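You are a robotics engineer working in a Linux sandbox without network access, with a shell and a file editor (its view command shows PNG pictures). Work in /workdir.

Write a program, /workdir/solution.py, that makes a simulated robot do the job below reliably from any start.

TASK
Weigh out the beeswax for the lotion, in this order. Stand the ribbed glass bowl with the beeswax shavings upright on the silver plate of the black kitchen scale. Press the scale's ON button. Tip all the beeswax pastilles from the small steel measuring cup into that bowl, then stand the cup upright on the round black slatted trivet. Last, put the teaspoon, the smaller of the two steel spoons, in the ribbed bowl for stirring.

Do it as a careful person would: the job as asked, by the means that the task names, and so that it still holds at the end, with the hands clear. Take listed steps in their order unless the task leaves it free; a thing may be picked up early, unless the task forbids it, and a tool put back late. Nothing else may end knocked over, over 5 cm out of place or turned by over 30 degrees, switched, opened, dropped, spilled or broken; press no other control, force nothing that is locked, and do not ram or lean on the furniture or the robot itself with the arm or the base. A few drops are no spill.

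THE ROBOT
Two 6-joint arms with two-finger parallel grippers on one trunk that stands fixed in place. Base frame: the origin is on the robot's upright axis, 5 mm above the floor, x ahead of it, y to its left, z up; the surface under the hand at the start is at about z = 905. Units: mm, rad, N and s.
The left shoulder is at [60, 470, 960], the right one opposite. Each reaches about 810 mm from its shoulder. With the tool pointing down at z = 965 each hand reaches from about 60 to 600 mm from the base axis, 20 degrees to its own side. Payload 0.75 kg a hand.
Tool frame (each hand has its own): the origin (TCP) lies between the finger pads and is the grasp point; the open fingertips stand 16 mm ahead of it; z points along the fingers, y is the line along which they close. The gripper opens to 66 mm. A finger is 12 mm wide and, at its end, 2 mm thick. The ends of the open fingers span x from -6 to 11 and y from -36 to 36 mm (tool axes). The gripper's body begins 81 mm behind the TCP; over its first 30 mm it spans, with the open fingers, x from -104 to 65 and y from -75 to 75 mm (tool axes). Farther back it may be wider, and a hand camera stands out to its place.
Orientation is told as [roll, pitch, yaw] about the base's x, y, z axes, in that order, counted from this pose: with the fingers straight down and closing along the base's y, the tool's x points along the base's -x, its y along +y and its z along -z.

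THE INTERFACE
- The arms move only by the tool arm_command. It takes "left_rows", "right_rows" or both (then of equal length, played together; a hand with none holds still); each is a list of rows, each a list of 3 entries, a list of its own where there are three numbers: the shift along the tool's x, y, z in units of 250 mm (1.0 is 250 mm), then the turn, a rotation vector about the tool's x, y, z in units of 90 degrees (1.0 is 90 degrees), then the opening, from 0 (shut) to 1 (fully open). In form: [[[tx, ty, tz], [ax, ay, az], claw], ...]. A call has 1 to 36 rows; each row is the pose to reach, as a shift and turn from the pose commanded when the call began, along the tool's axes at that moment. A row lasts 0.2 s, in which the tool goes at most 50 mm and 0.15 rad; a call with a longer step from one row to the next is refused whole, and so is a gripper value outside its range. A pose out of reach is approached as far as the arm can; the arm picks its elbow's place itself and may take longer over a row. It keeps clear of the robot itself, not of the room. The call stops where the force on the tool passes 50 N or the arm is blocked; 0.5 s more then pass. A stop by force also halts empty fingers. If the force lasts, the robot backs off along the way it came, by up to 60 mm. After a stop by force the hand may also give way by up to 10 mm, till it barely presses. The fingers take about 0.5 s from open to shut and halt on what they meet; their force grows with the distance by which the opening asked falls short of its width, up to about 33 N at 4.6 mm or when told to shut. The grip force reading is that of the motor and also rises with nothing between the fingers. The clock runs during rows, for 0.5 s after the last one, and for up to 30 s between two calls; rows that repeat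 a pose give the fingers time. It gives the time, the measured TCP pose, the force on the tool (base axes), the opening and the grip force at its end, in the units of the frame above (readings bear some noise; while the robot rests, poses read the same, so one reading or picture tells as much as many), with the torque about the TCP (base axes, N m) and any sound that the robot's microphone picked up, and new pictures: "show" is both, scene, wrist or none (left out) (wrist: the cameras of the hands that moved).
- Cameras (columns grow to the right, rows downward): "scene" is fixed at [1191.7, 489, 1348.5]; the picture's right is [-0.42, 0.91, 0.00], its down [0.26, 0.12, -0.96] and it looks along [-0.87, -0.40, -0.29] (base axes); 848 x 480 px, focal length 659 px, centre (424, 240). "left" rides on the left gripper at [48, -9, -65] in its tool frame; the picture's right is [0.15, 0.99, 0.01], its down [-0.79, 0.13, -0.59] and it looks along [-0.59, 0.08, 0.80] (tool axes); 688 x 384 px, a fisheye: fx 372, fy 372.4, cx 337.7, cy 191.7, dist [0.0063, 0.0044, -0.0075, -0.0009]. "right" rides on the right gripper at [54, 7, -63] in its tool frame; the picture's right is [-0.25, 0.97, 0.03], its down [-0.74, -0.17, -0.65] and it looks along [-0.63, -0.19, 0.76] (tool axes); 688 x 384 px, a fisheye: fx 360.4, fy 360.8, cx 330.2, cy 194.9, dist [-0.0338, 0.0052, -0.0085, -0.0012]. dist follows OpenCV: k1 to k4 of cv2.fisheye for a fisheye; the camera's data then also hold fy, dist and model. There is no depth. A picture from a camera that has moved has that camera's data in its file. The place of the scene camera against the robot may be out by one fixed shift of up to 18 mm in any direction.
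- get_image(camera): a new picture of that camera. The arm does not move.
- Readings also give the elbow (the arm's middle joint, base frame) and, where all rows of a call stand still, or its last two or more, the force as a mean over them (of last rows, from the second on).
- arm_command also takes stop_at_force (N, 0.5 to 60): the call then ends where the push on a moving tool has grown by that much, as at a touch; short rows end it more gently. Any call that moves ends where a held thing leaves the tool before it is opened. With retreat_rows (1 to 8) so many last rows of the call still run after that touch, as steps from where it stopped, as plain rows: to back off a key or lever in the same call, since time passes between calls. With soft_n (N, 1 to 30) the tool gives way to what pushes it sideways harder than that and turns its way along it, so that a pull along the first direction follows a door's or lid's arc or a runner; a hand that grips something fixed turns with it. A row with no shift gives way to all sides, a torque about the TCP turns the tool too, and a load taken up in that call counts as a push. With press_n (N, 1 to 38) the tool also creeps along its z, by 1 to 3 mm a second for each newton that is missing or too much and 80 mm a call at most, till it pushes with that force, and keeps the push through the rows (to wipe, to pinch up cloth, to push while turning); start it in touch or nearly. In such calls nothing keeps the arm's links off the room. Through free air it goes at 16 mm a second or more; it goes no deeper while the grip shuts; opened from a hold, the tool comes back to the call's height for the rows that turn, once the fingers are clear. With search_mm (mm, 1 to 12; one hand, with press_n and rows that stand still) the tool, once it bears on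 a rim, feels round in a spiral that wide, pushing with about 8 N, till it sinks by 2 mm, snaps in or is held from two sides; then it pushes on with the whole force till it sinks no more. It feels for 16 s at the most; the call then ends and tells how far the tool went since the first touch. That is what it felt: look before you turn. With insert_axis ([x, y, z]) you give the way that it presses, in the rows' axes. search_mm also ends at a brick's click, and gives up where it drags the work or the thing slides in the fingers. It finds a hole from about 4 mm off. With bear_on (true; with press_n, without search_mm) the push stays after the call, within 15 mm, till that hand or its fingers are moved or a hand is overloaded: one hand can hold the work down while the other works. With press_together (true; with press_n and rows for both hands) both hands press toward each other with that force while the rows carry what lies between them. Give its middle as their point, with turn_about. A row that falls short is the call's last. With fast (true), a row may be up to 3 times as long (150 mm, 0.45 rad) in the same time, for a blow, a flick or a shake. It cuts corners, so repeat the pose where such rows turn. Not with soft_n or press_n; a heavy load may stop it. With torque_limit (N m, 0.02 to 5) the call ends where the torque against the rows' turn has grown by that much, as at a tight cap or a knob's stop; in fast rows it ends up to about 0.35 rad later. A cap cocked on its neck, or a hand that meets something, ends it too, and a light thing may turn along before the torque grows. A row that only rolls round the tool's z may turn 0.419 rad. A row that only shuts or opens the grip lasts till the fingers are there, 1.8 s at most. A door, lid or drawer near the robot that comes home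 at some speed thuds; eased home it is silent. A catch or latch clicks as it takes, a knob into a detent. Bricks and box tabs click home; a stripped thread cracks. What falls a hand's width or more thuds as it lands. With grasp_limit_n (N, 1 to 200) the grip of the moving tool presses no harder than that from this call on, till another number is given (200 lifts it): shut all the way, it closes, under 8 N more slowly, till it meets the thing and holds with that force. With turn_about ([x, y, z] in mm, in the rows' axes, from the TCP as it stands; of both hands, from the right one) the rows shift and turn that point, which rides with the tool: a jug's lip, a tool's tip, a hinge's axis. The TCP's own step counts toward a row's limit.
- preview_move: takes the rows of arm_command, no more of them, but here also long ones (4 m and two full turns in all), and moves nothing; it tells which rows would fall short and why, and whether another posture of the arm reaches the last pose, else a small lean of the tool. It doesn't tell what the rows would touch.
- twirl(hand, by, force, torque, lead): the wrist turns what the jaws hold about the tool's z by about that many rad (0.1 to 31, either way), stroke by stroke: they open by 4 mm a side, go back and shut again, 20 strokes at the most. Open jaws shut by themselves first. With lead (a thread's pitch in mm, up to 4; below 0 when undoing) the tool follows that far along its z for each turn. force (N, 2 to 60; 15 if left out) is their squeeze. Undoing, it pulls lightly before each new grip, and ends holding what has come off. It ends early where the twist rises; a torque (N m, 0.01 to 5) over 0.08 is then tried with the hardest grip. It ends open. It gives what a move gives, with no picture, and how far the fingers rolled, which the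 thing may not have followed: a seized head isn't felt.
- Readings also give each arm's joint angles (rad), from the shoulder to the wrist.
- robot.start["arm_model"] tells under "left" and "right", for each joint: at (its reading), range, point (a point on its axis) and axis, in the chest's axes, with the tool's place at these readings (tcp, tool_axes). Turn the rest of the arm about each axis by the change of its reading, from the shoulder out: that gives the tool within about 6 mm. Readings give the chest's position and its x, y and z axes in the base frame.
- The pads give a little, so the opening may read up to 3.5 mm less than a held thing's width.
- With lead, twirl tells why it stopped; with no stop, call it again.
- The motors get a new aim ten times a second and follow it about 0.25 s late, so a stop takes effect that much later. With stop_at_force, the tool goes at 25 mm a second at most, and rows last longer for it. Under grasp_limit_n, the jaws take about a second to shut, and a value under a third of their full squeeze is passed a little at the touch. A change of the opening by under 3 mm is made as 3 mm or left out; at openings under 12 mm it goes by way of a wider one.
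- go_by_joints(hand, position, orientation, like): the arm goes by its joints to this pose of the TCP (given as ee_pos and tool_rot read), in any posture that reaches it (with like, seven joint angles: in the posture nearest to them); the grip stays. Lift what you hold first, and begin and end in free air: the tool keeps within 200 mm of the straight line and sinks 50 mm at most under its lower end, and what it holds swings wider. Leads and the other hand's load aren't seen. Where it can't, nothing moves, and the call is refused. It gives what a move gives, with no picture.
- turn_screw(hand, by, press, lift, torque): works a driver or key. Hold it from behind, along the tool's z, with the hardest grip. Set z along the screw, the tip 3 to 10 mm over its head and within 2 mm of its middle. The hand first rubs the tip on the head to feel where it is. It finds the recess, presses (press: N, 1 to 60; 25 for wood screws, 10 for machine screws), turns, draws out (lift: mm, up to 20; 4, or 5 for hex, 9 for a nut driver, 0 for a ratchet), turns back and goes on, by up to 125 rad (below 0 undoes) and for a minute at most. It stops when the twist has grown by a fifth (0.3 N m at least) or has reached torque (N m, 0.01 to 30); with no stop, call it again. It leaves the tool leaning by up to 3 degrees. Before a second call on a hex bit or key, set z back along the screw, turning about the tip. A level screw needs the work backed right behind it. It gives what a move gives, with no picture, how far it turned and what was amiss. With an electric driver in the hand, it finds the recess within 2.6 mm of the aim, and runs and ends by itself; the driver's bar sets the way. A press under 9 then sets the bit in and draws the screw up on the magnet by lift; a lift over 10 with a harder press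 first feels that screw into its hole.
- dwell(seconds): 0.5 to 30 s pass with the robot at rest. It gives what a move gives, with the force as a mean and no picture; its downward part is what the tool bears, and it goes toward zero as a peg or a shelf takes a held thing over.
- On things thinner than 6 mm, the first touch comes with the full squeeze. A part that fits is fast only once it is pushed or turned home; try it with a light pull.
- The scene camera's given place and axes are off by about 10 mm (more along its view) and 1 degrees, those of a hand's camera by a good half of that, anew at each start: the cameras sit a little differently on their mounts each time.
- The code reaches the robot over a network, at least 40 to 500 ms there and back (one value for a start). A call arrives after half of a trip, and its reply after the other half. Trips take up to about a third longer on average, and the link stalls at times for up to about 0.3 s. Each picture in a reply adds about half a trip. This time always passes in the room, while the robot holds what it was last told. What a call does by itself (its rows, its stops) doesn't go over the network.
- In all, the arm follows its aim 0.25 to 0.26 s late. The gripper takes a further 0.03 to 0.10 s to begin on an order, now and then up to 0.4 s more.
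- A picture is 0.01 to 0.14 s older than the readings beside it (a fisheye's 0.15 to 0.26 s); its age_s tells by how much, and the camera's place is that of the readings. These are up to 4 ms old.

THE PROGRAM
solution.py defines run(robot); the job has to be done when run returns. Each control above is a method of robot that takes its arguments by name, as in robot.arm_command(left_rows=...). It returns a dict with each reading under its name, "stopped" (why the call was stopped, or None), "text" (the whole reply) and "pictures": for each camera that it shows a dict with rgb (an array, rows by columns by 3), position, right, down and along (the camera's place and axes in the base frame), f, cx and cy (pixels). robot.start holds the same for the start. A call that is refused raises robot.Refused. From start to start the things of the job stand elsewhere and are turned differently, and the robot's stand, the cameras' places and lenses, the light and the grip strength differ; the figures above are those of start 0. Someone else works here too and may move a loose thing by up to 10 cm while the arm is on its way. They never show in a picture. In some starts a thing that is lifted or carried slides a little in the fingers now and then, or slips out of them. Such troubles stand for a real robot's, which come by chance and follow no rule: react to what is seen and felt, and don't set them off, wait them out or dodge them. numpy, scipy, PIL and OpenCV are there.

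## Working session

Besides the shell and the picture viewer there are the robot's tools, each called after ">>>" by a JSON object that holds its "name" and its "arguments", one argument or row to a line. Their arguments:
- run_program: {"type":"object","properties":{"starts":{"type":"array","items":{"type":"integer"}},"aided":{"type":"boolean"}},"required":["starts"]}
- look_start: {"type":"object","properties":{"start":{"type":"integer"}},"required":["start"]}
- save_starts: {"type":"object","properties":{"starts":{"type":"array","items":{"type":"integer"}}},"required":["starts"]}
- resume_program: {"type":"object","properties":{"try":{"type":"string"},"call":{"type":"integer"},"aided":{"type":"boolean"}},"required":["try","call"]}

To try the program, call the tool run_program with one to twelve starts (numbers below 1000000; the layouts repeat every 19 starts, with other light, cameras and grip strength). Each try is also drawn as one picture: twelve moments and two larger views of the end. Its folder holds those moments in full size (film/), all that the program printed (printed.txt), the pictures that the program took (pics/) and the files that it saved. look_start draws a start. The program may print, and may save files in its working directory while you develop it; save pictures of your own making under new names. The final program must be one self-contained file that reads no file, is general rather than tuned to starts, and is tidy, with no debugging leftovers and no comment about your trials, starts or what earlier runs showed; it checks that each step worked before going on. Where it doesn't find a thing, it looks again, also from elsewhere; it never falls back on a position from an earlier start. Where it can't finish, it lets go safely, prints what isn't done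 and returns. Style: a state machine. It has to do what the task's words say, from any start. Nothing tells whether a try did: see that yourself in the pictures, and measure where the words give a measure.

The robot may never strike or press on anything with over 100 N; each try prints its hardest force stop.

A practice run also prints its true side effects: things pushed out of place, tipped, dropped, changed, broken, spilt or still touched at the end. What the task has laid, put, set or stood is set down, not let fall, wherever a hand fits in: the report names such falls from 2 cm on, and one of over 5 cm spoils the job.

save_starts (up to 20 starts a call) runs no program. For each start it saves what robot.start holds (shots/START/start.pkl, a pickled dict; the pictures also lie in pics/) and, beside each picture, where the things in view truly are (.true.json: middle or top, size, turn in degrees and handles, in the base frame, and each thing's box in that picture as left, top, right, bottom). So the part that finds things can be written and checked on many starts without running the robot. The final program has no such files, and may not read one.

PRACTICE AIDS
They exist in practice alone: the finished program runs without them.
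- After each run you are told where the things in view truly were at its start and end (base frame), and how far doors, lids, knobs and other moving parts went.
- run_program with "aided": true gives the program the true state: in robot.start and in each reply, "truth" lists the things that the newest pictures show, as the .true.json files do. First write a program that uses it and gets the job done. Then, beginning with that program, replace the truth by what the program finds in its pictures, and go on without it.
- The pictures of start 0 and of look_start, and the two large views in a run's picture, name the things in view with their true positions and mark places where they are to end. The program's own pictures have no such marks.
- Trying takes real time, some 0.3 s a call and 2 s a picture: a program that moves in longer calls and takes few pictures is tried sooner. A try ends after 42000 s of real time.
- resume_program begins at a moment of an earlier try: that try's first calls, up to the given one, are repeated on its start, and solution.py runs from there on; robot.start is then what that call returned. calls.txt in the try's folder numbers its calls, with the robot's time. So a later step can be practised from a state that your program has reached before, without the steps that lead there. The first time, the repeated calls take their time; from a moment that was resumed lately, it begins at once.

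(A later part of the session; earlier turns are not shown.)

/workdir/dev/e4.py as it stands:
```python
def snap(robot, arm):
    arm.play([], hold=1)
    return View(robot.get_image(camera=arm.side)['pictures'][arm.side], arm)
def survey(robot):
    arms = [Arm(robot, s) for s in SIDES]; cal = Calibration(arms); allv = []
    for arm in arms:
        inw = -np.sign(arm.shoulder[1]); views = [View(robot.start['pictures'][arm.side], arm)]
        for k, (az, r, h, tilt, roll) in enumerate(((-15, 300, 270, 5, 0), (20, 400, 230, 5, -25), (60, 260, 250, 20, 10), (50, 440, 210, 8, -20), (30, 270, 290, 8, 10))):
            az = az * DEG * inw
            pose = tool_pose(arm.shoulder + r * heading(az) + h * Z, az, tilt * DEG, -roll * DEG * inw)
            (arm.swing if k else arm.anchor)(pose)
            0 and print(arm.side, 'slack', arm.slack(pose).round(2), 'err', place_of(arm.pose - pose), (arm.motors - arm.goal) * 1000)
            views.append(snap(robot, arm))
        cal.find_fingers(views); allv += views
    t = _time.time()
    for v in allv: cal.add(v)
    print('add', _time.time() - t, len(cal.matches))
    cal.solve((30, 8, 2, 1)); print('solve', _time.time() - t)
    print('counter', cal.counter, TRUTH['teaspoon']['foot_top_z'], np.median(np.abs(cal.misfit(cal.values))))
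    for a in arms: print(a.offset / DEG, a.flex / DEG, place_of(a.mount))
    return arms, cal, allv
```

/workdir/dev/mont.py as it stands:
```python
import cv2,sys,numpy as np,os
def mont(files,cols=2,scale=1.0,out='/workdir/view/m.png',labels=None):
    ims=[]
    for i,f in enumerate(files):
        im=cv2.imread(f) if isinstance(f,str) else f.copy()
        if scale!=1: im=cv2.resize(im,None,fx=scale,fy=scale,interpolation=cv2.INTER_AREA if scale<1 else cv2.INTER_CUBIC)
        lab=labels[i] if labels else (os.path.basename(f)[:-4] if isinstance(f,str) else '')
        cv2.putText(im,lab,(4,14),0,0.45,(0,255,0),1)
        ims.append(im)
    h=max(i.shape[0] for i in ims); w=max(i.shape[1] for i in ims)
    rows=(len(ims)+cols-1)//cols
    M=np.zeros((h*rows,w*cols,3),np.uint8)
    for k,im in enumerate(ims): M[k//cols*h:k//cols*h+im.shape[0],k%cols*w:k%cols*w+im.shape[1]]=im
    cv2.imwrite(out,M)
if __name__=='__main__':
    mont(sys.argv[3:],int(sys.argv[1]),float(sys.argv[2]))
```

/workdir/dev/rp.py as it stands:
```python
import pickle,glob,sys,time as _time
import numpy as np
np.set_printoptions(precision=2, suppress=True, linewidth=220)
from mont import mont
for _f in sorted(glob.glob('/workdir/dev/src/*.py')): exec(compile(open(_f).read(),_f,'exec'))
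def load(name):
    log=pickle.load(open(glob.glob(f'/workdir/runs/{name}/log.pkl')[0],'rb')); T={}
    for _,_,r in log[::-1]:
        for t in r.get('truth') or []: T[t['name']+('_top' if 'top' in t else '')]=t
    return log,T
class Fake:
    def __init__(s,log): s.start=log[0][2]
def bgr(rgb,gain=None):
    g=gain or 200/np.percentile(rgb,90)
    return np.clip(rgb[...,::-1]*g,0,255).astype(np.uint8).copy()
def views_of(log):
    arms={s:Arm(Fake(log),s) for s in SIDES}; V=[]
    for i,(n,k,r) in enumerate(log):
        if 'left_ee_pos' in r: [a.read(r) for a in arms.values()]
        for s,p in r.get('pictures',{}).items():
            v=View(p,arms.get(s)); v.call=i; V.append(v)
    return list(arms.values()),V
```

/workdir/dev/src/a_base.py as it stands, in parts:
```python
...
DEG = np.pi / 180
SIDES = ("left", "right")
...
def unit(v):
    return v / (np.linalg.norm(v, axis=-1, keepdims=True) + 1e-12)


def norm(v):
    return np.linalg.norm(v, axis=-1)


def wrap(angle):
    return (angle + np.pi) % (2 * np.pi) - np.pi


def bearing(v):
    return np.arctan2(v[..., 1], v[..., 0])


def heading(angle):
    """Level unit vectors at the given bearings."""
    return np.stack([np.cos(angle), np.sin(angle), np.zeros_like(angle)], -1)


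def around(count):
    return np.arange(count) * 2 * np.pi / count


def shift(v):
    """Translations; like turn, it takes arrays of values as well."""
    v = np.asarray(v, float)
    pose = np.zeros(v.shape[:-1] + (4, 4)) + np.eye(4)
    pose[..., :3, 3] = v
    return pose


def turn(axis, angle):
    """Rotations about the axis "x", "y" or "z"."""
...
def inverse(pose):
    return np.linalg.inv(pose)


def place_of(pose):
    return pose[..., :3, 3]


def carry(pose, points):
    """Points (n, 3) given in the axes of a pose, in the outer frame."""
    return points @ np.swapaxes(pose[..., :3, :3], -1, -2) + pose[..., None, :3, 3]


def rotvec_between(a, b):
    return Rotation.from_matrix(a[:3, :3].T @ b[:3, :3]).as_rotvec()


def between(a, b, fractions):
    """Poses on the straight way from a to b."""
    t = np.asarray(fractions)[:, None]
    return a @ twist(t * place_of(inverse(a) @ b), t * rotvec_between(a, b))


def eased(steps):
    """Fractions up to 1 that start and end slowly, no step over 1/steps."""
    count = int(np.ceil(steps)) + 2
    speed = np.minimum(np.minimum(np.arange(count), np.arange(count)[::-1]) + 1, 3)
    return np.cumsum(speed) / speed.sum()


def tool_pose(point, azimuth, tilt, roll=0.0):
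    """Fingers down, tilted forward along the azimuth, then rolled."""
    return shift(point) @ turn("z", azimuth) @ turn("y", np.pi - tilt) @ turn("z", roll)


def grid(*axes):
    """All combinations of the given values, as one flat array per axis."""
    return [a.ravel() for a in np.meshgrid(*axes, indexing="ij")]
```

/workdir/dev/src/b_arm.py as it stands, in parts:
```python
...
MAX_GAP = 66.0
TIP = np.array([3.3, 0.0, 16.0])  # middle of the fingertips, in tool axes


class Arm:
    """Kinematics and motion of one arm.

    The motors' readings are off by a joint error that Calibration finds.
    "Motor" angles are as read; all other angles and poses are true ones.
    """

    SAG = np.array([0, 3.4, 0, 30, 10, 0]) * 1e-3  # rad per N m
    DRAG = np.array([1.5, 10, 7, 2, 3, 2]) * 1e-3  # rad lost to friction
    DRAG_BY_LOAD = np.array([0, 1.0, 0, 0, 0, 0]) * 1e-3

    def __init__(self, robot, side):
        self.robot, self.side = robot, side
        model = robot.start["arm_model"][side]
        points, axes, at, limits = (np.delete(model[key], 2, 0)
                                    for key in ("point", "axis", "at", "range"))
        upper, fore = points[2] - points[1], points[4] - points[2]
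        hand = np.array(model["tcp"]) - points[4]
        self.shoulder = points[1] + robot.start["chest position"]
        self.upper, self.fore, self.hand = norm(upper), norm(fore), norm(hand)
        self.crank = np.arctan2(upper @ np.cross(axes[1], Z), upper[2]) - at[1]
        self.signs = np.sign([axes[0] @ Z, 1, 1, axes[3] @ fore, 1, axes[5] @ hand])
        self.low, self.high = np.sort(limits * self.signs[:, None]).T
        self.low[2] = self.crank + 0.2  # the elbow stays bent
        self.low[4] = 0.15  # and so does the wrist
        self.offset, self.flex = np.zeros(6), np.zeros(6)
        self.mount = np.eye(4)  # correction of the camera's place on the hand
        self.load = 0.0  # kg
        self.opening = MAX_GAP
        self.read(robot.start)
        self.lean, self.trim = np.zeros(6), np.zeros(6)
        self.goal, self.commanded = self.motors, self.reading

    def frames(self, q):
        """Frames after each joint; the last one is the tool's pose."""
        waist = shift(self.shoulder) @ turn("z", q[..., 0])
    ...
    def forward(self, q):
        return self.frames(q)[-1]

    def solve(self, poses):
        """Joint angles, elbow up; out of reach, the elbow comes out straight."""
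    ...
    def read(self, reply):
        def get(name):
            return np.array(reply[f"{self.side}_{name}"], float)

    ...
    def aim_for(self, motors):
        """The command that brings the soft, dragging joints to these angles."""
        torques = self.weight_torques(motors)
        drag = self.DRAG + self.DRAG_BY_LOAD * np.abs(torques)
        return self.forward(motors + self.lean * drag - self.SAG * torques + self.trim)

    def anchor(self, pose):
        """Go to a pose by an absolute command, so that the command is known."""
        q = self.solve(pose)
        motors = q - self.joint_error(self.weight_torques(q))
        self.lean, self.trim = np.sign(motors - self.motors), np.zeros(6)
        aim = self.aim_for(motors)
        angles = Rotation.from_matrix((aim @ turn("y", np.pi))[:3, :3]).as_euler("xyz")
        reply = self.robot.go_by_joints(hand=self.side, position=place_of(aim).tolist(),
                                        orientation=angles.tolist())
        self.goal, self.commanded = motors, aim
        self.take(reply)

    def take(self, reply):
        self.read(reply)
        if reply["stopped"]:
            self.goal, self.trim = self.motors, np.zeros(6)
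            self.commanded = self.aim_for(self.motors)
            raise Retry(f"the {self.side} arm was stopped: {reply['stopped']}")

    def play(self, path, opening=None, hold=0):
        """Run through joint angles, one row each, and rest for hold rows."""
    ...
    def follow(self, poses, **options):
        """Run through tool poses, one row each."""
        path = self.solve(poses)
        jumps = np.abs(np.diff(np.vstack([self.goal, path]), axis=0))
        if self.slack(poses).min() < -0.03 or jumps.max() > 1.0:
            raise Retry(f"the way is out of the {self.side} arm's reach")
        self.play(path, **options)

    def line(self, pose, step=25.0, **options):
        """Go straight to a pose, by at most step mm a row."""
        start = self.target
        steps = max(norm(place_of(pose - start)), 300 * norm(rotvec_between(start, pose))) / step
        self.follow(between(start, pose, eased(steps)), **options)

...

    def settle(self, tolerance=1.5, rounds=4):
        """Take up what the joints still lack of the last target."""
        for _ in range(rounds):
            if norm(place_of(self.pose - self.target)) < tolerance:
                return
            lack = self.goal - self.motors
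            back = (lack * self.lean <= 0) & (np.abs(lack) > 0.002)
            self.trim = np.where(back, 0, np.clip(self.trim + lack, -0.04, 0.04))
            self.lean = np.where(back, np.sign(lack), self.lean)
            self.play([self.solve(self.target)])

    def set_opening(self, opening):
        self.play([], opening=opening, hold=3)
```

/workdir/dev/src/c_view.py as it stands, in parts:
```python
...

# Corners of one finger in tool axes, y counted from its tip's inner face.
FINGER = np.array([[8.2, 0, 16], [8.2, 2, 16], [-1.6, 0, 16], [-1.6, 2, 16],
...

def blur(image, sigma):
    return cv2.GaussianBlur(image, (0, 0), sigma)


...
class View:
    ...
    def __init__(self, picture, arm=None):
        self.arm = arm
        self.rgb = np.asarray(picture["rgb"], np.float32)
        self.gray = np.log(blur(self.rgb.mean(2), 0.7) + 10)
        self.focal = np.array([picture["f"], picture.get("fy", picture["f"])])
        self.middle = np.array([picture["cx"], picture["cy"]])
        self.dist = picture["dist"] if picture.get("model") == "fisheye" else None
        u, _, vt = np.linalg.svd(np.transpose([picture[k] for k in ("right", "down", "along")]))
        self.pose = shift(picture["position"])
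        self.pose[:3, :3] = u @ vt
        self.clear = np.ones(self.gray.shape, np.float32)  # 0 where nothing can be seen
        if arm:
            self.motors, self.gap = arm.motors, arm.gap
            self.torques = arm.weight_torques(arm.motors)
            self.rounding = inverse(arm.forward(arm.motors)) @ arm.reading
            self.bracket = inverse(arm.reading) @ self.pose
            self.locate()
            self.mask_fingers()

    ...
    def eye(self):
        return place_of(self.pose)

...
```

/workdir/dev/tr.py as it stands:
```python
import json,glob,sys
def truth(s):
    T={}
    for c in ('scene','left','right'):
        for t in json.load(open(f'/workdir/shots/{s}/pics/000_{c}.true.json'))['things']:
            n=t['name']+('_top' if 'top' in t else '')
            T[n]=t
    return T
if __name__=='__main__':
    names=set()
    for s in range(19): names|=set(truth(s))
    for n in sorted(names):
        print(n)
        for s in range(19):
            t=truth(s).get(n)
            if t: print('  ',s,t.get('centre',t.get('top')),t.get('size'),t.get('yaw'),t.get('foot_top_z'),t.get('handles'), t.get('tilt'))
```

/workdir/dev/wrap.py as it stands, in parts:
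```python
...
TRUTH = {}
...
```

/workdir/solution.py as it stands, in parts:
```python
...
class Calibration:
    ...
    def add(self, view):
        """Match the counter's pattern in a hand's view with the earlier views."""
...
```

View /workdir/runs/007_start12/film.png

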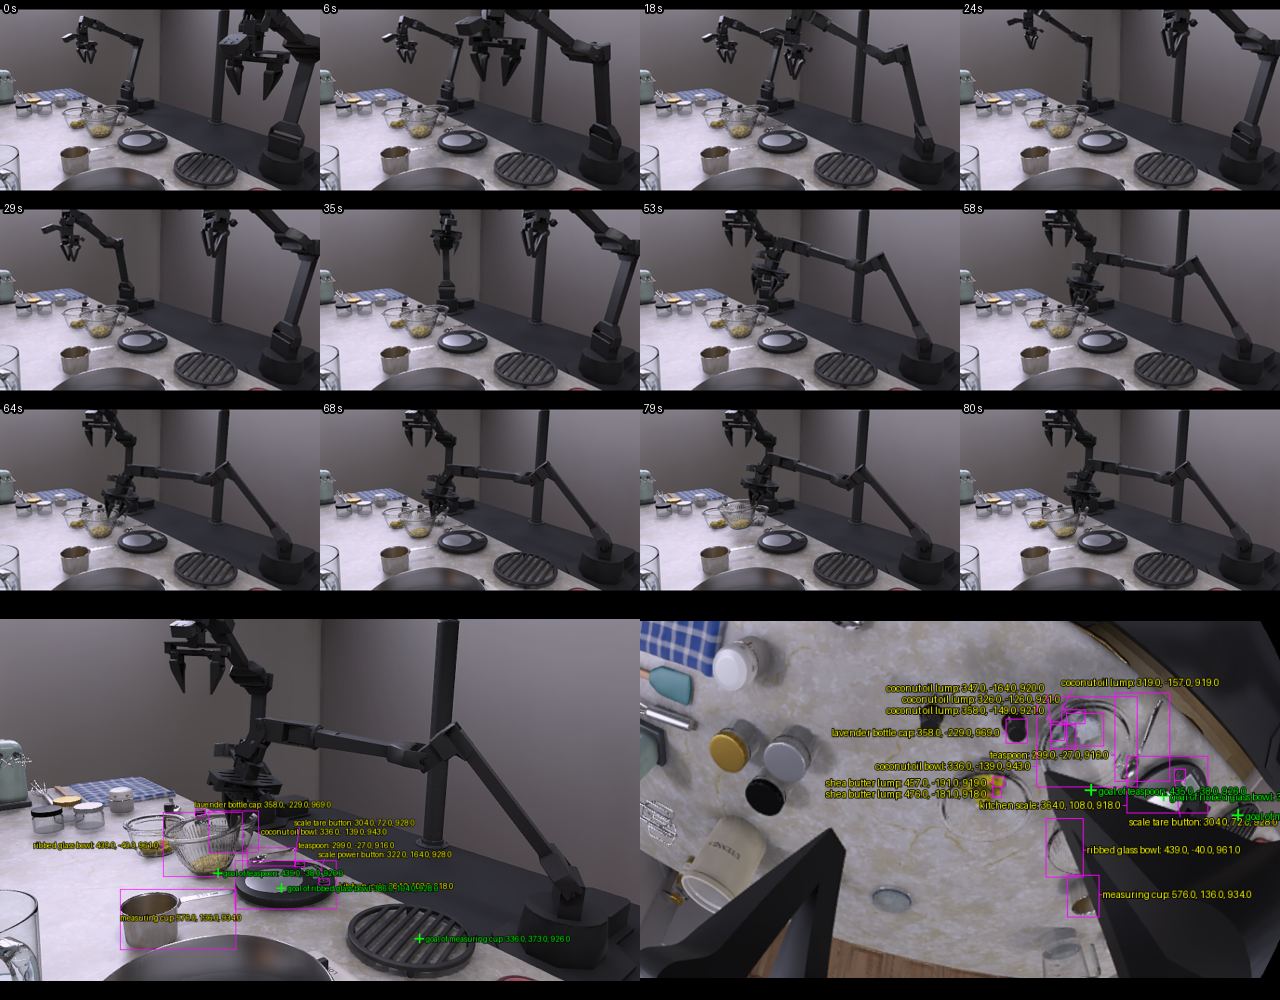

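```bash
cd /workdir/dev && python3 - <<'EOF'
import re
p='src/b_arm.py'; s=open(p).read()
s=s.replace('''        self.low[2] = self.crank + 0.2  # the elbow stays bent
''','''        self.low[2] = self.crank + 0.3  # the elbow stays bent
''')
s=s.replace('''        self.goal, self.commanded = self.motors, self.reading

    def frames''','''        self.goal, self.commanded = self.motors, self.reading
        self.anchored = False  # whether the commanded pose is known exactly

    def frames''')
s=s.replace('''        self.goal, self.commanded = motors, aim
        self.take(reply)
''','''        self.goal, self.commanded, self.anchored = motors, aim, True
        self.take(reply)
''')
s=s.replace('''            self.goal, self.trim = self.motors, np.zeros(6)
            self.commanded = self.aim_for(self.motors)
''','''            self.lean, self.trim = np.zeros(6), np.zeros(6)
            self.goal, self.commanded, self.anchored = self.motors, self.reading, False
''')
a=s.index('    def line('); b=s.index('    def settle(')
s=s[:a]+'''    def line(self, pose, step=20.0, grip=np.eye(4), **options):
        """Bring the tool, or a thing that it has in this grip, straight to a pose."""
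        start = self.target @ inverse(grip)
        steps = max(norm(place_of(pose - start)), 250 * norm(rotvec_between(start, pose))) / step
        self.follow(between(start, pose, eased(steps)) @ grip, **options)

    def raised(self, q, floor):
        """Joint angles with the shoulder turned back until the hand is above a height."""
        q = q.copy()
        for _ in range(100):
            low = carry(self.forward(q), hand_points(MAX_GAP))[..., 2].min(-1) < floor
            q[..., 1] -= 0.01 * low
        return q

    def travel(self, pose, floor):
        """Go to a pose by even turns of the joints, crossing above a height."""
        def way(start, end):
            steps = np.abs((end - start) / [0.07, 0.06, 0.1, 0.12, 0.12, 0.13]).max()
            return start + eased(steps)[:, None] * (end - start) if steps > 0 else np.empty((0, 6))

        start, end = self.solve(self.target), self.solve(pose)
        first, last = self.raised(start, floor), self.raised(end, floor)
        if not self.anchored:
            self.play(way(start, first))
            self.anchor(shift(5 * Z) @ self.target)
            start = first
        self.play(np.vstack([way(start, first), self.raised(way(first, last), floor), way(last, end)]))

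'''+s[b:]
s=s.replace('''TIP = np.array([3.3, 0.0, 16.0])  # middle of the fingertips, in tool axes
''','''TIP = np.array([3.3, 0.0, 16.0])  # middle of the fingertips, in tool axes
# Corners of one finger in tool axes, y counted from its tip's inner face.
FINGER = np.array([[8.2, 0, 16], [8.2, 2, 16], [-1.6, 0, 16], [-1.6, 2, 16],
                   [20.6, 5.9, -45], [20.6, 28.1, -45], [-23.2, 5.9, -45], [-23.2, 28.1, -45]])
# Points round the gripper's rail, its two cameras and the wrist.
GRIPPER = np.hstack([grid([-30, 30], [-75, -40, 0, 40, 75], [-81, -111]),
                     grid([-104, -65], [-30, 30], [-81, -130]),
                     grid([45, 68], [-20, 20], [-60, -105]),
                     grid([-35, 35], [-35, 35], [-160, -220])]).T


def finger_corners(gap, sign):
    return (FINGER + gap / 2 * Y) * [1, sign, 1]


def hand_points(gap):
    """Points on the outside of the hand, in tool axes."""
    fingers = [finger_corners(gap, sign) for sign in (-1, 1)]
    return np.vstack([*fingers, *[(corners[:4] + corners[4:]) / 2 for corners in fingers], GRIPPER])
''')
open(p,'w').write(s)
p='src/c_view.py'; s=open(p).read()
a=s.index('# Corners of one'); b=s.index('def blur')
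s=s[:a]+s[b:]
open(p,'w').write(s)
EOF
cat > src/e_room.py <<'EOF'
# -------------------------------------------------------------------- things

@dataclass(frozen=True)
class Vessel:
    """Measures of a round vessel; its frame lies in the middle of its foot."""

    rim: float  # radius
    height: float
    foot: float  # radius
    wall: float  # radius of the wall where it meets the rim
    lean: float  # of the wall
    depth: float  # how far the fingertips may go below the rim
    chord: float  # how much of the rim a slanting finger may span


BOWL = Vessel(rim=70.5, height=89, foot=36, wall=67, lean=14 * DEG, depth=28, chord=42)
CUP = Vessel(rim=38.3, height=51.5, foot=35, wall=37.2, lean=3 * DEG, depth=22, chord=32)
PLAIN_BOWL_RIM, PLAIN_BOWL_HEIGHT = 62.0, 68.0
# The scale's frame lies on its plate, with x pointing away from the display.
PLATE_RADIUS, PLATE_HEIGHT = 51.2, 19.4
SCALE_RADIUS, SCALE_MIDDLE = 90.0, -22.0
ON_BUTTON, DISPLAY = np.array([-74, 47, 1.7]), np.array([-77.0, 0, 0])
TRIVET_RADIUS, TRIVET_HEIGHT = 90.0, 18.0
# The cup's x points along its handle, the teaspoon's toward its bowl.
SPOON_LENGTH = 140.0
MASS = {"bowl": 0.35, "cup": 0.1, "teaspoon": 0.02}  # kg
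JAW = {"bowl": 36.0, "cup": 32.0, "teaspoon": 28.0}  # opening to take it or let it go
# Each thing as upright cones: place along its x, top, radius there, flare.
CONES = {"bowl": [(0, 90, 72, 0.3)],
         "cup": [(0, 52, 39, 0)] + [(x, 53, 12, 1) for x in (50, 72, 94, 116)],
         "scale": [(SCALE_MIDDLE, 2, SCALE_RADIUS, 0)],
         "trivet": [(0, 0, TRIVET_RADIUS, 0)],
         "teaspoon": [(x, 14, 15, 0) for x in (-55, -20, 20, 55)]}


def ring(radius, height, count):
    return radius * heading(around(count)) + height * Z


SHAPES = {"bowl": np.vstack([ring(72, 90, 16), ring(57, 45, 12), ring(BOWL.foot, 0, 8)]),
          "cup": np.vstack([ring(39, 52, 12), ring(CUP.foot, 0, 8),
                            np.transpose(grid([65, 95, 126], [-10, 10], [52]))]),
          "teaspoon": np.transpose(grid([-70, -35, 0, 35, 70], [0], [5]))}


class Room:
    """What is known of the counter and the things on it."""

    def __init__(self, counter):
        self.counter = counter
        self.poses = {}
        self.others = []  # cones of other things: x, y, top, radius, flare

    def clearance(self, points, without=()):
        """Least distance from each set of points to the things."""
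        cones = list(self.others)
        for name, pose in self.poses.items():
            if name not in without:
                cones += [(*place_of(pose @ shift([x, 0, top])), radius, flare)
                          for x, top, radius, flare in CONES[name]]
        least = np.full(points.shape[:-2], np.inf)
        for x, y, top, radius, flare in cones:
            above = points[..., 2] - top
            beside = np.hypot(points[..., 0] - x, points[..., 1] - y) - radius - flare * np.minimum(above, 0)
            least = np.minimum(least, np.maximum(above, beside).min(-1))
        return least


EOF
cat > src/g_plan.py <<'EOF'
# ------------------------------------------------------------------ planning
# A grip is the tool's pose in the frame of the thing that it holds. Planning
# rates many grips and goals at once and takes the cheapest.

NO_WAY = 1000.0  # cost of a pose that is out of reach or runs into something
HOVER = 45.0  # height over a grip from which the fingers come down
POUR_TILT = 125 * DEG
SPOON_SLOPE = 33 * DEG


def short_of(value, wanted, least):
    """No cost at the wanted value, 1 at the least one, too much below that."""
    return (np.maximum(wanted - value, 0) / (wanted - least)) ** 2 + NO_WAY * (value < least)


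def strain(arm, tools, load=0.0):
    """Cost of tool poses for an arm; a straight elbow reads friction as force."""
    q = arm.solve(tools)
    slack = np.minimum(q - arm.low, arm.high - q)
    return (3 * short_of(slack[..., 2], 0.6, 0.08 + 0.6 * load)
            + short_of(slack[..., [0, 1, 4, 5]].min(-1), 0.3, 0.06)
            + short_of(-np.abs(q[..., 3]), -1.3, -2.2) + 0.03 * q[..., 5] ** 2)


def crowding(room, tools, gap, without=()):
    """Cost of tool poses for nearness to things, known or not."""
    points = carry(tools, hand_points(gap))
    body = points[..., -len(GRIPPER):, 2].min(-1) - room.counter
    return 3 * short_of(room.clearance(points, without), 25, -2) + short_of(body, 85, 8)


def lifted(arm, poses, height):
    """Poses raised by a height and drawn in so far that the arm need not stretch."""
    inward = unit((arm.shoulder - place_of(poses)) * [1, 1, 0])
    return shift(height * (Z + 0.2 * inward)) @ poses


def rim_grips(vessel):
    """Grips on a vessel's wall, the fingers slanting along it, and their costs."""
    azimuth, slant, side = grid(around(36), np.arange(0, 66, 5) * DEG, [1, -1])
    spread = np.tan(slant + 11.5 * DEG)
    depth = np.minimum(vessel.depth, vessel.chord / spread)[:, None]
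    chord = depth * spread[:, None]
    radius = vessel.wall - chord ** 2 / (16 * vessel.wall)
    grips = (turn("z", azimuth) @ shift(radius * X + vessel.height * Z) @ turn("y", vessel.lean)
             @ turn("z", side * np.pi / 2) @ shift(chord / 2 * X - depth * Z)
             @ turn("y", np.pi - slant) @ shift(-TIP))
    costs = (slant / (40 * DEG)) ** 3
    if vessel is CUP:  # the outer finger has to miss the handle
        from_handle = wrap(side * azimuth - 0.4 * slant)
        costs += short_of(np.abs(from_handle) - 0.4 * slant, 60 * DEG, 42 * DEG)
    return grips, costs


def spoon_grips():
    """Grips across the teaspoon's handle with the very fingertips, and their costs."""
    along, slant, sway, side = grid([-20, -10, 0], np.arange(-10, 41, 10) * DEG,
                                    np.arange(-10, 11, 5) * DEG, [0, np.pi])
    tip = along[:, None] * X + (1.5 + 5 * np.abs(np.sin(slant)) + 10 * np.abs(sway))[:, None] * Z
    grips = shift(tip) @ turn("z", side) @ turn("x", sway) @ turn("y", np.pi - slant) @ shift(-TIP)
    return grips, (slant / (25 * DEG)) ** 2 + (sway / (7 * DEG)) ** 2 + (along / 20 + 0.5) ** 2


def stand_cost(arm, room, name, poses, grips):
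    """Cost of taking or leaving a thing at poses with grips."""
    tools = poses @ grips
    return (np.maximum(strain(arm, tools, MASS[name]), strain(arm, lifted(arm, tools, HOVER), MASS[name]))
            + crowding(room, tools, JAW[name], [name]))


def stand_options(arm, room, name, support, grip):
    """Poses of a vessel on a support, turned all ways, and their costs."""
    poses = room.poses[support] @ turn("z", around(36))
    spin = np.abs(wrap(bearing(poses[:, :3, 0]) - bearing(room.poses[name][:3, 0])))
    free = room.clearance(carry(poses, SHAPES[name]), [name, support])
    return poses, stand_cost(arm, room, name, poses, grip) + 0.2 * spin + short_of(free, 25, -10)


def pour_poses(bowl, lip, direction, tilt):
    """Poses of the cup tilted over its lip, which lies at a bearing from the handle."""
    upright = np.maximum(np.cos(tilt), 0)[..., None]
    spout = (-18 + 25 * upright) * X + (BOWL.height + 15 + CUP.height * upright) * Z
    return (shift(place_of(bowl)) @ turn("z", direction) @ shift(spout) @ turn("y", tilt)
            @ shift([-CUP.rim, 0, -CUP.height]) @ turn("z", -lip))


def pour_options(arm, room, grip):
    """Lips and directions to pour with a grip, and their costs."""
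    from_fingers, direction = grid(np.arange(80, 281, 20) * DEG, around(24))
    lip = wrap(bearing(place_of(grip)) + from_fingers)
    cups = pour_poses(room.poses["bowl"], lip[:, None], direction[:, None], np.linspace(0, POUR_TILT, 9))
    swing = np.abs(np.diff(arm.solve(cups @ grip), axis=1)).max((1, 2))
    costs = (strain(arm, cups @ grip, MASS["cup"]).max(1) + short_of(np.abs(lip), 90 * DEG, 55 * DEG)
             + short_of(-swing, -0.25, -0.7))
    good = costs < NO_WAY
    free = room.clearance(carry(cups[good], SHAPES["cup"]), ["cup"]).min(1)
    costs[good] += crowding(room, cups[good] @ grip, 6, ["cup"]).max(1) + short_of(free, 14, 6)
    return np.stack([lip, direction], 1), costs


def spoon_options(arm, room, grip):
    """Poses of the teaspoon leaning in the bowl, and their costs."""
    bowl = shift(place_of(room.poses["bowl"]))
    poses = (bowl @ turn("z", around(36)) @ shift([-BOWL.rim, 0, BOWL.height]) @ turn("y", SPOON_SLOPE)
             @ shift([40, 0, -6]))
    tools = poses @ grip
    return poses, (np.maximum(strain(arm, tools), strain(arm, shift(75 * Z) @ tools))
                   + crowding(room, tools, JAW["teaspoon"], ["teaspoon", "bowl"]))


def onward_cost(arm, room, name, grip):
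    """Cost of the best way to do with a thing what the job asks, in this grip."""
    if name == "bowl":
        return stand_options(arm, room, name, "scale", grip)[1].min()
    if name == "cup":
        return pour_options(arm, room, grip)[1].min() + stand_options(arm, room, name, "trivet", grip)[1].min()
    return spoon_options(arm, room, grip)[1].min()


def choose_grip(arms, room, name):
    """The arm and the grip with which to take a thing, and the cost."""
    grips, liking = spoon_grips() if name == "teaspoon" else rim_grips(BOWL if name == "bowl" else CUP)
    best = (None, None, np.inf)
    for arm in arms:
        costs = liking + stand_cost(arm, room, name, room.poses[name], grips)
        for index in np.argsort(costs)[:120]:
            if costs[index] >= min(best[2], NO_WAY):
                break
            total = costs[index] + onward_cost(arm, room, name, grips[index])
            if total < best[2]:
                best = (arm, grips[index], total)
    return best


def press_options(arm, room):
    """Tool poses with the shut fingertips on the ON button, and their costs."""
    button = place_of(room.poses["scale"] @ shift(ON_BUTTON))
    azimuth, tilt, roll = grid(around(24), np.arange(15, 46, 5) * DEG, np.arange(-90, 91, 30) * DEG)
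    tools = tool_pose(button, azimuth, tilt, roll) @ shift(-TIP)
    return tools, (np.maximum(strain(arm, tools), strain(arm, tools @ shift(-70 * Z)))
                   + crowding(room, shift(12 * Z) @ tools, 0, ["scale"]) + tilt ** 2 + 0.5 * roll ** 2)


EOF
cat > aid.py <<'EOF'
def room_from(T, room=None):
    """Development only: fill a Room from the truth."""
    z = T['scale plate_top']['top'][2] - PLATE_HEIGHT
    room = room or Room(z)
    def P(n, dz=0, dyaw=0):
        t = T[n]; return shift(np.array(t.get('centre', t.get('top'))) + dz * Z) @ turn('z', (t['yaw'] + dyaw) * DEG)
    room.poses = dict(bowl=P('ribbed glass bowl', -45), scale=P('scale plate_top', 0, 90), cup=P('measuring cup', -26) @ shift(-43.5 * X), trivet=P('trivet_top'), teaspoon=P('teaspoon', -7))
    room.others = []
    b = place_of(room.poses['bowl'])
    for n, d in (('coconut oil bowl', (-105, -85)), ('shea butter bowl', (30, -147))):
        c = T[n]['centre'][:2] if n in T else b[:2] + d
        room.others.append((c[0], c[1], z + 69, 63.5, 0.3))
    return room
EOF
cat > t12.py <<'EOF'
from rp import *
from tr import truth
exec(open('aid.py').read())
log,T=load('007_start2'); arms=[Arm(Fake(log),s) for s in SIDES]
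def info(arm,room,name,g):
    t=room.poses[name]@g
    return '%s %s slant %2.0f bend %.2f clr %3.0f'%(name[:4],arm.side[0],np.arccos(-t[2,2])/DEG,arm.solve(t)[2]-arm.crank,room.clearance(carry(t,hand_points(JAW[name])),[name]))
for s in range(19):
    room=room_from(truth(s)); out=[]; t0=_time.time()
    for name in ('bowl','cup','teaspoon'):
        arm,g,c=choose_grip(arms,room,name)
        if arm is None: out.append(name+' NONE'); continue
        out.append(info(arm,room,name,g)+' c %.1f'%c)
        if name=='bowl':
            room.poses['bowl']=room.poses['scale']; out.append('press %.1f'%min(press_options(a,room)[1].min() for a in arms))
        if name=='cup':
            o,c=pour_options(arm,room,g); out.append('pour %4.0f %.1f'%(wrap(o[c.argmin()][0]-bearing(place_of(g)))/DEG,c.min()))
            p,c=stand_options(arm,room,'cup','trivet',g); room.poses['cup']=p[c.argmin()]
    print('%2d'%s,' | '.join(out),'%.1fs'%(_time.time()-t0))
EOF
python3 t12.py
```

```text
Traceback (most recent call last):
  File "/workdir/dev/t12.py", line 9, in <module>
    room=room_from(truth(s)); out=[]; t0=_time.time()
                                         ^^^^^
NameError: name '_time' is not defined
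```

```bash
cd /workdir/dev && sed -i '1a import time as _time' t12.py && python3 t12.py
```

```text
 0 bowl r slant 33 bend 1.35 clr  21 c 0.8 | press 0.3 | cup l slant 55 bend 0.74 clr  23 c 5.3 | pour  140 1.3 | teas r slant 21 bend 0.92 clr  11 c 3.0 0.3s
 1 bowl r slant 28 bend 1.44 clr  24 c 0.3 | press 0.3 | cup l slant 55 bend 0.82 clr  61 c 6.1 | pour -140 2.4 | teas r slant 20 bend 1.58 clr  26 c 0.9 0.2s
 2 bowl l slant 56 bend 0.79 clr  39 c 3.7 | press 0.3 | cup l slant 55 bend 0.73 clr  49 c 4.2 | pour  100 0.1 | teas l slant 22 bend 0.58 clr  33 c 4.7 0.4s
 3 bowl l slant 37 bend 0.95 clr  48 c 0.7 | press 0.3 | cup l slant 50 bend 0.75 clr  69 c 3.3 | pour  -80 0.2 | teas l slant  5 bend 0.78 clr  17 c 1.2 0.2s
 4 bowl l slant 37 bend 0.87 clr  48 c 1.1 | press 0.3 | cup l slant 50 bend 0.82 clr  66 c 3.1 | pour -100 0.2 | teas l slant 11 bend 0.84 clr  19 c 1.1 0.1s
 5 bowl r slant 15 bend 1.46 clr  42 c 0.0 | press 0.4 | cup r slant 55 bend 0.80 clr  34 c 4.2 | pour -120 0.5 | teas r slant 10 bend 1.59 clr  11 c 1.1 0.2s
 6 bowl l slant 42 bend 0.91 clr  55 c 1.1 | press 0.3 | cup l slant 60 bend 0.56 clr  81 c 7.4 | pour  100 0.1 | teas l slant 11 bend 0.77 clr  18 c 1.4 0.2s
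 7 bowl r slant 42 bend 1.02 clr  33 c 1.3 | press 0.3 | cup l slant 50 bend 1.01 clr  18 c 4.9 | pour  140 2.0 | teas r slant 21 bend 0.84 clr  11 c 4.3 0.7s
 8 bowl r slant 17 bend 1.35 clr  27 c 0.1 | press 0.3 | cup r slant 55 bend 0.96 clr  17 c 5.0 | pour  140 1.1 | teas r slant 10 bend 1.50 clr  11 c 1.5 0.2s
 9 bowl r slant 24 bend 1.38 clr  24 c 0.3 | press 0.3 | cup l slant 60 bend 0.60 clr  37 c 1008.3 | pour -160 1002.2 | teas r slant 20 bend 1.10 clr  14 c 1.6 0.2s
10 bowl l slant 20 bend 0.96 clr  45 c 0.1 | press 0.3 | cup l slant 35 bend 0.98 clr  78 c 1.9 | pour   80 1.0 | teas l slant  0 bend 1.61 clr  36 c 0.1 0.4s
11 bowl l slant 42 bend 0.93 clr  49 c 1.1 | press 0.3 | cup l slant 35 bend 1.01 clr  15 c 2.5 | pour   80 1.2 | teas l slant 14 bend 0.83 clr   9 c 3.9 0.3s
12 bowl l slant 37 bend 0.95 clr  50 c 0.7 | press 0.3 | cup l slant 40 bend 0.90 clr  56 c 2.2 | pour  -80 0.8 | teas l slant 11 bend 0.88 clr  25 c 0.8 0.3s
13 bowl l slant 42 bend 0.89 clr  49 c 1.2 | press 0.3 | cup l slant 30 bend 1.27 clr  46 c 2.4 | pour   80 1.8 | teas l slant 11 bend 0.69 clr  22 c 1.7 0.7s
14 bowl r slant 37 bend 1.30 clr  22 c 1.0 | press 0.3 | cup l slant 60 bend 0.66 clr  50 c 7.1 | pour -140 1.5 | teas r slant 20 bend 0.95 clr  13 c 2.3 0.3s
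15 bowl r slant 28 bend 1.55 clr  24 c 0.5 | press 0.3 | cup r slant 50 bend 0.95 clr  31 c 6.2 | pour -160 3.5 | teas r slant 10 bend 1.56 clr  16 c 2.0 0.6s
16 bowl r slant 14 bend 1.02 clr  57 c 0.0 | press 0.4 | cup r slant 45 bend 0.74 clr  71 c 3.5 | pour  -80 0.8 | teas r slant 10 bend 1.94 clr  15 c 0.6 0.4s
17 bowl r slant 14 bend 1.59 clr  46 c 0.0 | press 0.4 | cup r slant 30 bend 1.39 clr  59 c 2.2 | pour -100 1.7 | teas r slant  0 bend 2.05 clr  19 c 0.4 0.9s
18 bowl r slant 24 bend 1.31 clr  25 c 0.3 | press 0.3 | cup l slant 55 bend 0.77 clr  50 c 6.7 | pour  160 2.8 | teas r slant 21 bend 1.56 clr   4 c 3.6 0.2s
```

```bash
cd /workdir/dev && cat >> src/g_plan.py <<'EOF'
def look_options(arm, room, point, distance, wish):
    """Tool poses that show a point between the open fingers, and their costs."""
    eye = place_of(arm.bracket @ arm.mount)
    sight = unit(TIP + 8 * X - eye)
    swerve, tilt, roll = grid(np.arange(-90, 91, 15) * DEG, np.arange(-30, 51, 5) * DEG,
                              np.arange(-60, 61, 30) * DEG)
    tools = (tool_pose(point, bearing(point - arm.shoulder) + swerve, tilt, roll)
             @ shift(-eye - distance * sight))
    free = room.clearance(carry(tools, hand_points(MAX_GAP)))
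    return tools, (0.3 * strain(arm, tools) + short_of(free, 50, 20)
                   + 8 * norm(tools[:, :3, :3] @ sight - unit(wish)) ** 2)


EOF
python3 - <<'EOF'
p='src/c_view.py'; s=open(p).read()
s=s.replace('''        u, _, vt = np.linalg.svd(np.transpose([picture[k] for k in ("right", "down", "along")]))
        self.pose = shift(picture["position"])
        self.pose[:3, :3] = u @ vt
''','''        self.pose = camera_pose(picture)
''')
open(p,'w').write(s)
p='src/a_base.py'; s=open(p).read()
s=s.replace('''def grid(''','''def camera_pose(picture):
    u, _, vt = np.linalg.svd(np.transpose([picture[axis] for axis in ("right", "down", "along")]))
    pose = shift(picture["position"])
    pose[:3, :3] = u @ vt
    return pose


def grid(''')
open(p,'w').write(s)
p='src/b_arm.py'; s=open(p).read()
s=s.replace('''        self.read(robot.start)
''','''        self.read(robot.start)
        self.bracket = inverse(self.reading) @ camera_pose(robot.start["pictures"][side])
''')
open(p,'w').write(s)
EOF
cat > e8.py <<'EOF'
NAMES = dict(bowl='ribbed glass bowl', cup='measuring cup', teaspoon='teaspoon', button='scale power button')
def st(robot, arm, tag, names=(), scene=False):
    v = snap(robot, arm); r = robot.log[-2][2]; n0 = len(robot.log) - 1
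    if scene: robot.get_image(camera='scene')
    print(n0, tag, 'err', place_of(arm.pose - arm.target).round(1), 'gap', arm.gap, 'F', norm(np.array(r[arm.side + '_contact_force'])).round(), [[TRUTH[NAMES[n]].get(k) for k in ('centre', 'tilt', 'yaw', 'now', 'foot_top_z') if k in TRUTH[NAMES[n]]] for n in names])
    return v
def run(robot):
    arms, cal, views = survey(robot)
    room = Room(cal.counter); room_from(TRUTH, room); floor = cal.counter + 180
    def park(arm): arm.travel(tool_pose(arm.shoulder + [240, 0, 230], 0, 0), floor)
    def use(arm):
        for o in arms:
            if o is not arm and abs(o.goal[0]) > .1: park(o)
    def best(o): return o[0][o[1].argmin()]
    def look(arm, point, tag, d=230, wish=-Z):
        use(arm); arm.opening = MAX_GAP
        arm.travel(best(look_options(arm, room, point, d, wish)), floor); cal.add(st(robot, arm, 'look ' + tag)); cal.solve(); room_from(TRUTH, room)
    def take(name, h):
        arm, g, c = choose_grip(arms, room, name)
        look(arm, place_of(room.poses[name]) + h * Z, name)
        arm, g, c = choose_grip([arm], room, name); t = room.poses[name] @ g
        print('TAKE', name, arm.side, c, 'slant', np.arccos(-t[2, 2]) / DEG)
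        arm.travel(lifted(arm, t, HOVER), floor); arm.settle(); st(robot, arm, 'hover', [name])
        arm.set_opening(JAW[name]); arm.line(t, step=8); arm.settle(); st(robot, arm, 'at', [name])
        arm.set_opening(0); st(robot, arm, 'shut', [name], True)
        arm.load = MASS[name]; arm.line(lifted(arm, t, 42), step=8); st(robot, arm, 'lift', [name])
        return arm, g
    def leave(arm, name, g, pose):
        arm.settle(); st(robot, arm, 'over', [name]); print('   goal', place_of(pose))
        arm.line(pose, step=6, grip=g); st(robot, arm, 'down', [name], True)
        arm.load = 0; arm.line(shift(-2 * Z) @ pose, step=6, grip=g); st(robot, arm, 'down2', [name])
        arm.set_opening(JAW[name]); st(robot, arm, 'open', [name])
        arm.line(lifted(arm, arm.target, HOVER), step=10); arm.set_opening(MAX_GAP); st(robot, arm, 'up', [name], True); room_from(TRUTH, room)
    arm = choose_grip(arms, room, 'bowl')[0]; look(arm, place_of(room.poses['scale'] @ shift(-25 * X)), 'scale')
    arm, g = take('bowl', 80); goal = best(stand_options(arm, room, 'bowl', 'scale', g))
    arm.line(shift(23 * Z) @ goal, step=15, grip=g); leave(arm, 'bowl', g, goal)
    arm = min(arms, key=lambda a: press_options(a, room)[1].min()); K = place_of(room.poses['scale'] @ shift(DISPLAY)); u = room.poses['scale'][:3, 0]
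    look(arm, K, 'display', 210, 0.5 * u - Z); P = best(press_options(arm, room)); print('press', arm.side, np.arccos(-P[2, 2]) / DEG, place_of(P @ shift(TIP)), TRUTH['scale power button'])
    arm.travel(P @ shift(-60 * Z), floor); arm.settle(); st(robot, arm, 'pre', ['button'])
    arm.set_opening(0); arm.line(shift(12 * Z) @ P, step=10); arm.settle(); st(robot, arm, 'hover', ['button'])
    for h in (5, 2, 0, -2, -4, -6):
        arm.line(shift(h * Z) @ P, step=3); st(robot, arm, 'press %d' % h, ['button'])
    arm.line(shift(14 * Z) @ P, step=6); arm.line(P @ shift(-60 * Z)); arm.set_opening(MAX_GAP); st(robot, arm, 'after', ['button'], True)
    look(arm, K, 'display', 210, 0.5 * u - Z)
    arm = choose_grip(arms, room, 'cup')[0]; look(arm, place_of(room.poses['trivet']), 'trivet', 260); look(arm, place_of(room.poses['bowl']) + 80 * Z, 'bowl')
    arm, g = take('cup', 50); lip, direction = best(pour_options(arm, room, g)); print('lip', lip / DEG, wrap(lip - bearing(place_of(g))) / DEG)
    pp = lambda t: pour_poses(room.poses['bowl'], lip, direction, np.asarray(t) * DEG)
    first = pp(0.0); arm.line(lifted(arm, room.poses['cup'], first[2, 3] - room.counter), grip=g, step=15); arm.line(first, grip=g, step=18); arm.settle(); st(robot, arm, 'ready', ['cup'], True)
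    t0 = 0
    for t in (50, 80, 95, 105, 115, 125):
        arm.follow(pp(np.linspace(t0, t, 1 + int((t - t0) / (5 if t < 90 else 2)))[1:]) @ g, hold=3); t0 = t; st(robot, arm, 'tilt %d' % t, ['cup'], t in (95, 125))
    arm.follow(pp(np.linspace(125, 0, 22)) @ g); st(robot, arm, 'upright', ['cup'])
    room.poses['cup'] = first; goal = best(stand_options(arm, room, 'cup', 'trivet', g))
    arm.line(shift((first - goal)[2, 3] * Z) @ goal, grip=g); arm.line(shift(20 * Z) @ goal, grip=g); leave(arm, 'cup', g, goal)
    look(arm, place_of(room.poses['cup']) + 50 * Z, 'cup')
    arm = choose_grip(arms, room, 'teaspoon')[0]; look(arm, place_of(room.poses['bowl']) + 80 * Z, 'bowl')
    arm, g = take('teaspoon', 5); goal = best(spoon_options(arm, room, g))
    arm.line(lifted(arm, arm.target, 90)); arm.line(shift(85 * Z) @ goal, grip=g); leave(arm, 'teaspoon', g, goal)
    look(arm, place_of(room.poses['bowl']) + 80 * Z, 'bowl'); look(arm, K, 'display', 210, 0.5 * u - Z); park(arm)
EOF
cd .. && cat dev/src/*.py dev/aid.py dev/e4.py dev/e8.py dev/wrap.py > solution.py
```

```text
(no output)
```

>>> {"name": "run_program", "arguments": {
  "starts": [0,12],
  "aided": true
}}

```text
start 0: the program ran to its end; ended at 3 s after 3 calls; force stops 0; side effects: none; picture: runs/009_start0/film.png
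truly, at the start (base frame, mm): ribbed glass bowl middle [513.0, -118.0, 950.0], turned -86.0 degrees; scale plate top [456.0, 38.0, 924.0], turned -101.0 degrees; scale power button middle [393.0, 98.0, 924.0], slid to -0.0 (shut 0.0, open 2.0); measuring cup middle [672.0, 136.0, 931.0], turned 80.0 degrees; trivet top [379.0, 246.0, 923.0], turned 101.0 degrees; teaspoon middle [367.0, -95.0, 912.0], turned 10.0 degrees; pot holder middle [382.0, 483.0, 911.0], turned -111.0 degrees; spoon middle [423.0, -598.0, 914.0], turned 110.0 degrees; tea tree bottle cap middle [463.0, -327.0, 965.0], turned -95.0 degrees; lavender bottle cap middle [462.0, -286.0, 965.0], turned -67.0 degrees; tea tree oil bottle middle [463.0, -327.0, 936.0], turned -95.0 degrees; trivet middle [379.0, 246.0, 914.0], turned 101.0 degrees; lavender oil bottle middle [462.0, -286.0, 936.0], turned -67.0 degrees; hot plate dial middle [577.0, 376.0, 972.0], turned to 0.0 degrees (shut 0.0, open 165.0); timer dial middle [540.0, -640.0, 952.0], turned to 0.0 degrees (shut 0.0, open 355.0); coconut oil bowl middle [412.0, -209.0, 939.0], turned -86.0 degrees
truly, at the end (base frame, mm): ribbed glass bowl middle [513.0, -118.0, 950.0], turned -86.0 degrees; scale plate top [456.0, 38.0, 924.0], turned -101.0 degrees; scale power button middle [393.0, 98.0, 924.0], slid to -0.0 (shut 0.0, open 2.0); measuring cup middle [672.0, 136.0, 931.0], turned 80.0 degrees; trivet top [379.0, 246.0, 923.0], turned 101.0 degrees; teaspoon middle [367.0, -95.0, 912.0], turned 10.0 degrees; spoon middle [423.0, -598.0, 914.0], turned 110.0 degrees; tea tree bottle cap middle [463.0, -327.0, 965.0], turned -95.0 degrees; lavender bottle cap middle [462.0, -286.0, 965.0], turned -67.0 degrees; tea tree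 oil bottle middle [463.0, -327.0, 936.0], turned -95.0 degrees; pot holder middle [382.0, 483.0, 911.0], turned -111.0 degrees; lavender oil bottle middle [462.0, -286.0, 936.0], turned -67.0 degrees; timer dial middle [540.0, -640.0, 952.0], turned to 0.0 degrees (shut 0.0, open 355.0); coconut oil bowl middle [412.0, -209.0, 939.0], turned -86.0 degrees; coconut oil lump middle [436.0, -217.0, 917.0]; kitchen timer middle [540.0, -640.0, 922.0], turned -101.0 degrees
truly, parts that move: scale power button slides from 0 (shut) to 2 (open) mm: -0 at the start, -0 to -0 on the way, -0 at the end; hot plate dial turns from 0 (shut) to 165 (open) degrees: 0 at the start, 0 to 0 on the way, 0 at the end; timer dial turns from 0 (shut) to 355 (open) degrees: 0 at the start, 0 to 0 on the way, 0 at the end
AttributeError: 'Arm' object has no attribute 'swing'
cpu 1

start 12: the program ran to its end; ended at 3 s after 3 calls; force stops 0; side effects: none; picture: runs/009_start12/film.png
truly, at the start (base frame, mm): ribbed glass bowl middle [445.0, -59.0, 953.0], turned -92.0 degrees; scale plate top [386.0, 104.0, 928.0], turned -101.0 degrees; scale power button middle [322.0, 164.0, 928.0], slid to -0.0 (shut 0.0, open 2.0); measuring cup middle [576.0, 136.0, 934.0], turned 165.0 degrees; trivet top [336.0, 373.0, 926.0], turned 18.0 degrees; teaspoon middle [299.0, -27.0, 916.0], turned 12.0 degrees; spoon middle [295.0, -527.0, 917.0], turned 69.0 degrees; tea tree bottle cap middle [393.0, -321.0, 969.0], turned -70.0 degrees; trivet middle [336.0, 373.0, 917.0], turned 18.0 degrees; timer dial middle [418.0, -581.0, 956.0], turned to 0.0 degrees (shut 0.0, open 355.0); kitchen timer middle [418.0, -581.0, 926.0], turned -107.0 degrees; tea tree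 oil bottle middle [393.0, -321.0, 940.0], turned -70.0 degrees; pot holder middle [384.0, 615.0, 914.0], turned -79.0 degrees; lotion jar lid middle [529.0, -483.0, 955.0], turned -52.0 degrees; lavender bottle cap middle [358.0, -229.0, 969.0], turned -94.0 degrees; hot plate dial middle [560.0, 426.0, 976.0], turned to 0.0 degrees (shut 0.0, open 165.0)
truly, at the end (base frame, mm): ribbed glass bowl middle [445.0, -59.0, 953.0], turned -92.0 degrees; scale plate top [386.0, 104.0, 928.0], turned -101.0 degrees; scale power button middle [322.0, 164.0, 928.0], slid to -0.0 (shut 0.0, open 2.0); measuring cup middle [576.0, 136.0, 934.0], turned 165.0 degrees; trivet top [336.0, 373.0, 926.0], turned 18.0 degrees; teaspoon middle [299.0, -27.0, 916.0], turned 12.0 degrees; spoon middle [295.0, -527.0, 917.0], turned 69.0 degrees; tea tree bottle cap middle [393.0, -321.0, 969.0], turned -70.0 degrees; timer dial middle [418.0, -581.0, 956.0], turned to 0.0 degrees (shut 0.0, open 355.0); kitchen timer middle [418.0, -581.0, 926.0], turned -107.0 degrees; tea tree oil bottle middle [393.0, -321.0, 940.0], turned -70.0 degrees; lotion jar lid middle [529.0, -483.0, 955.0], turned -52.0 degrees; lavender bottle cap middle [358.0, -229.0, 969.0], turned -94.0 degrees; pot holder middle [384.0, 615.0, 914.0], turned -79.0 degrees; lotion jar middle [529.0, -483.0, 933.0], turned -52.0 degrees; lavender oil bottle middle [358.0, -229.0, 940.0], turned -94.0 degrees
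truly, parts that move: scale power button slides from 0 (shut) to 2 (open) mm: -0 at the start, -0 to -0 on the way, -0 at the end; timer dial turns from 0 (shut) to 355 (open) degrees: 0 at the start, 0 to 0 on the way, 0 at the end; hot plate dial turns from 0 (shut) to 165 (open) degrees: 0 at the start, 0 to 0 on the way, 0 at the end
AttributeError: 'Arm' object has no attribute 'swing'
cpu 1
```

```bash
cd /workdir && sed -i 's/(arm.swing if k else arm.anchor)(pose)/arm.travel(pose, 1085)/' dev/e4.py && cat dev/src/*.py dev/aid.py dev/e4.py dev/e8.py dev/wrap.py > solution.py; python3 -m pyflakes solution.py 2>&1 | head
```

```text
python3.13: No module named pyflakes
```

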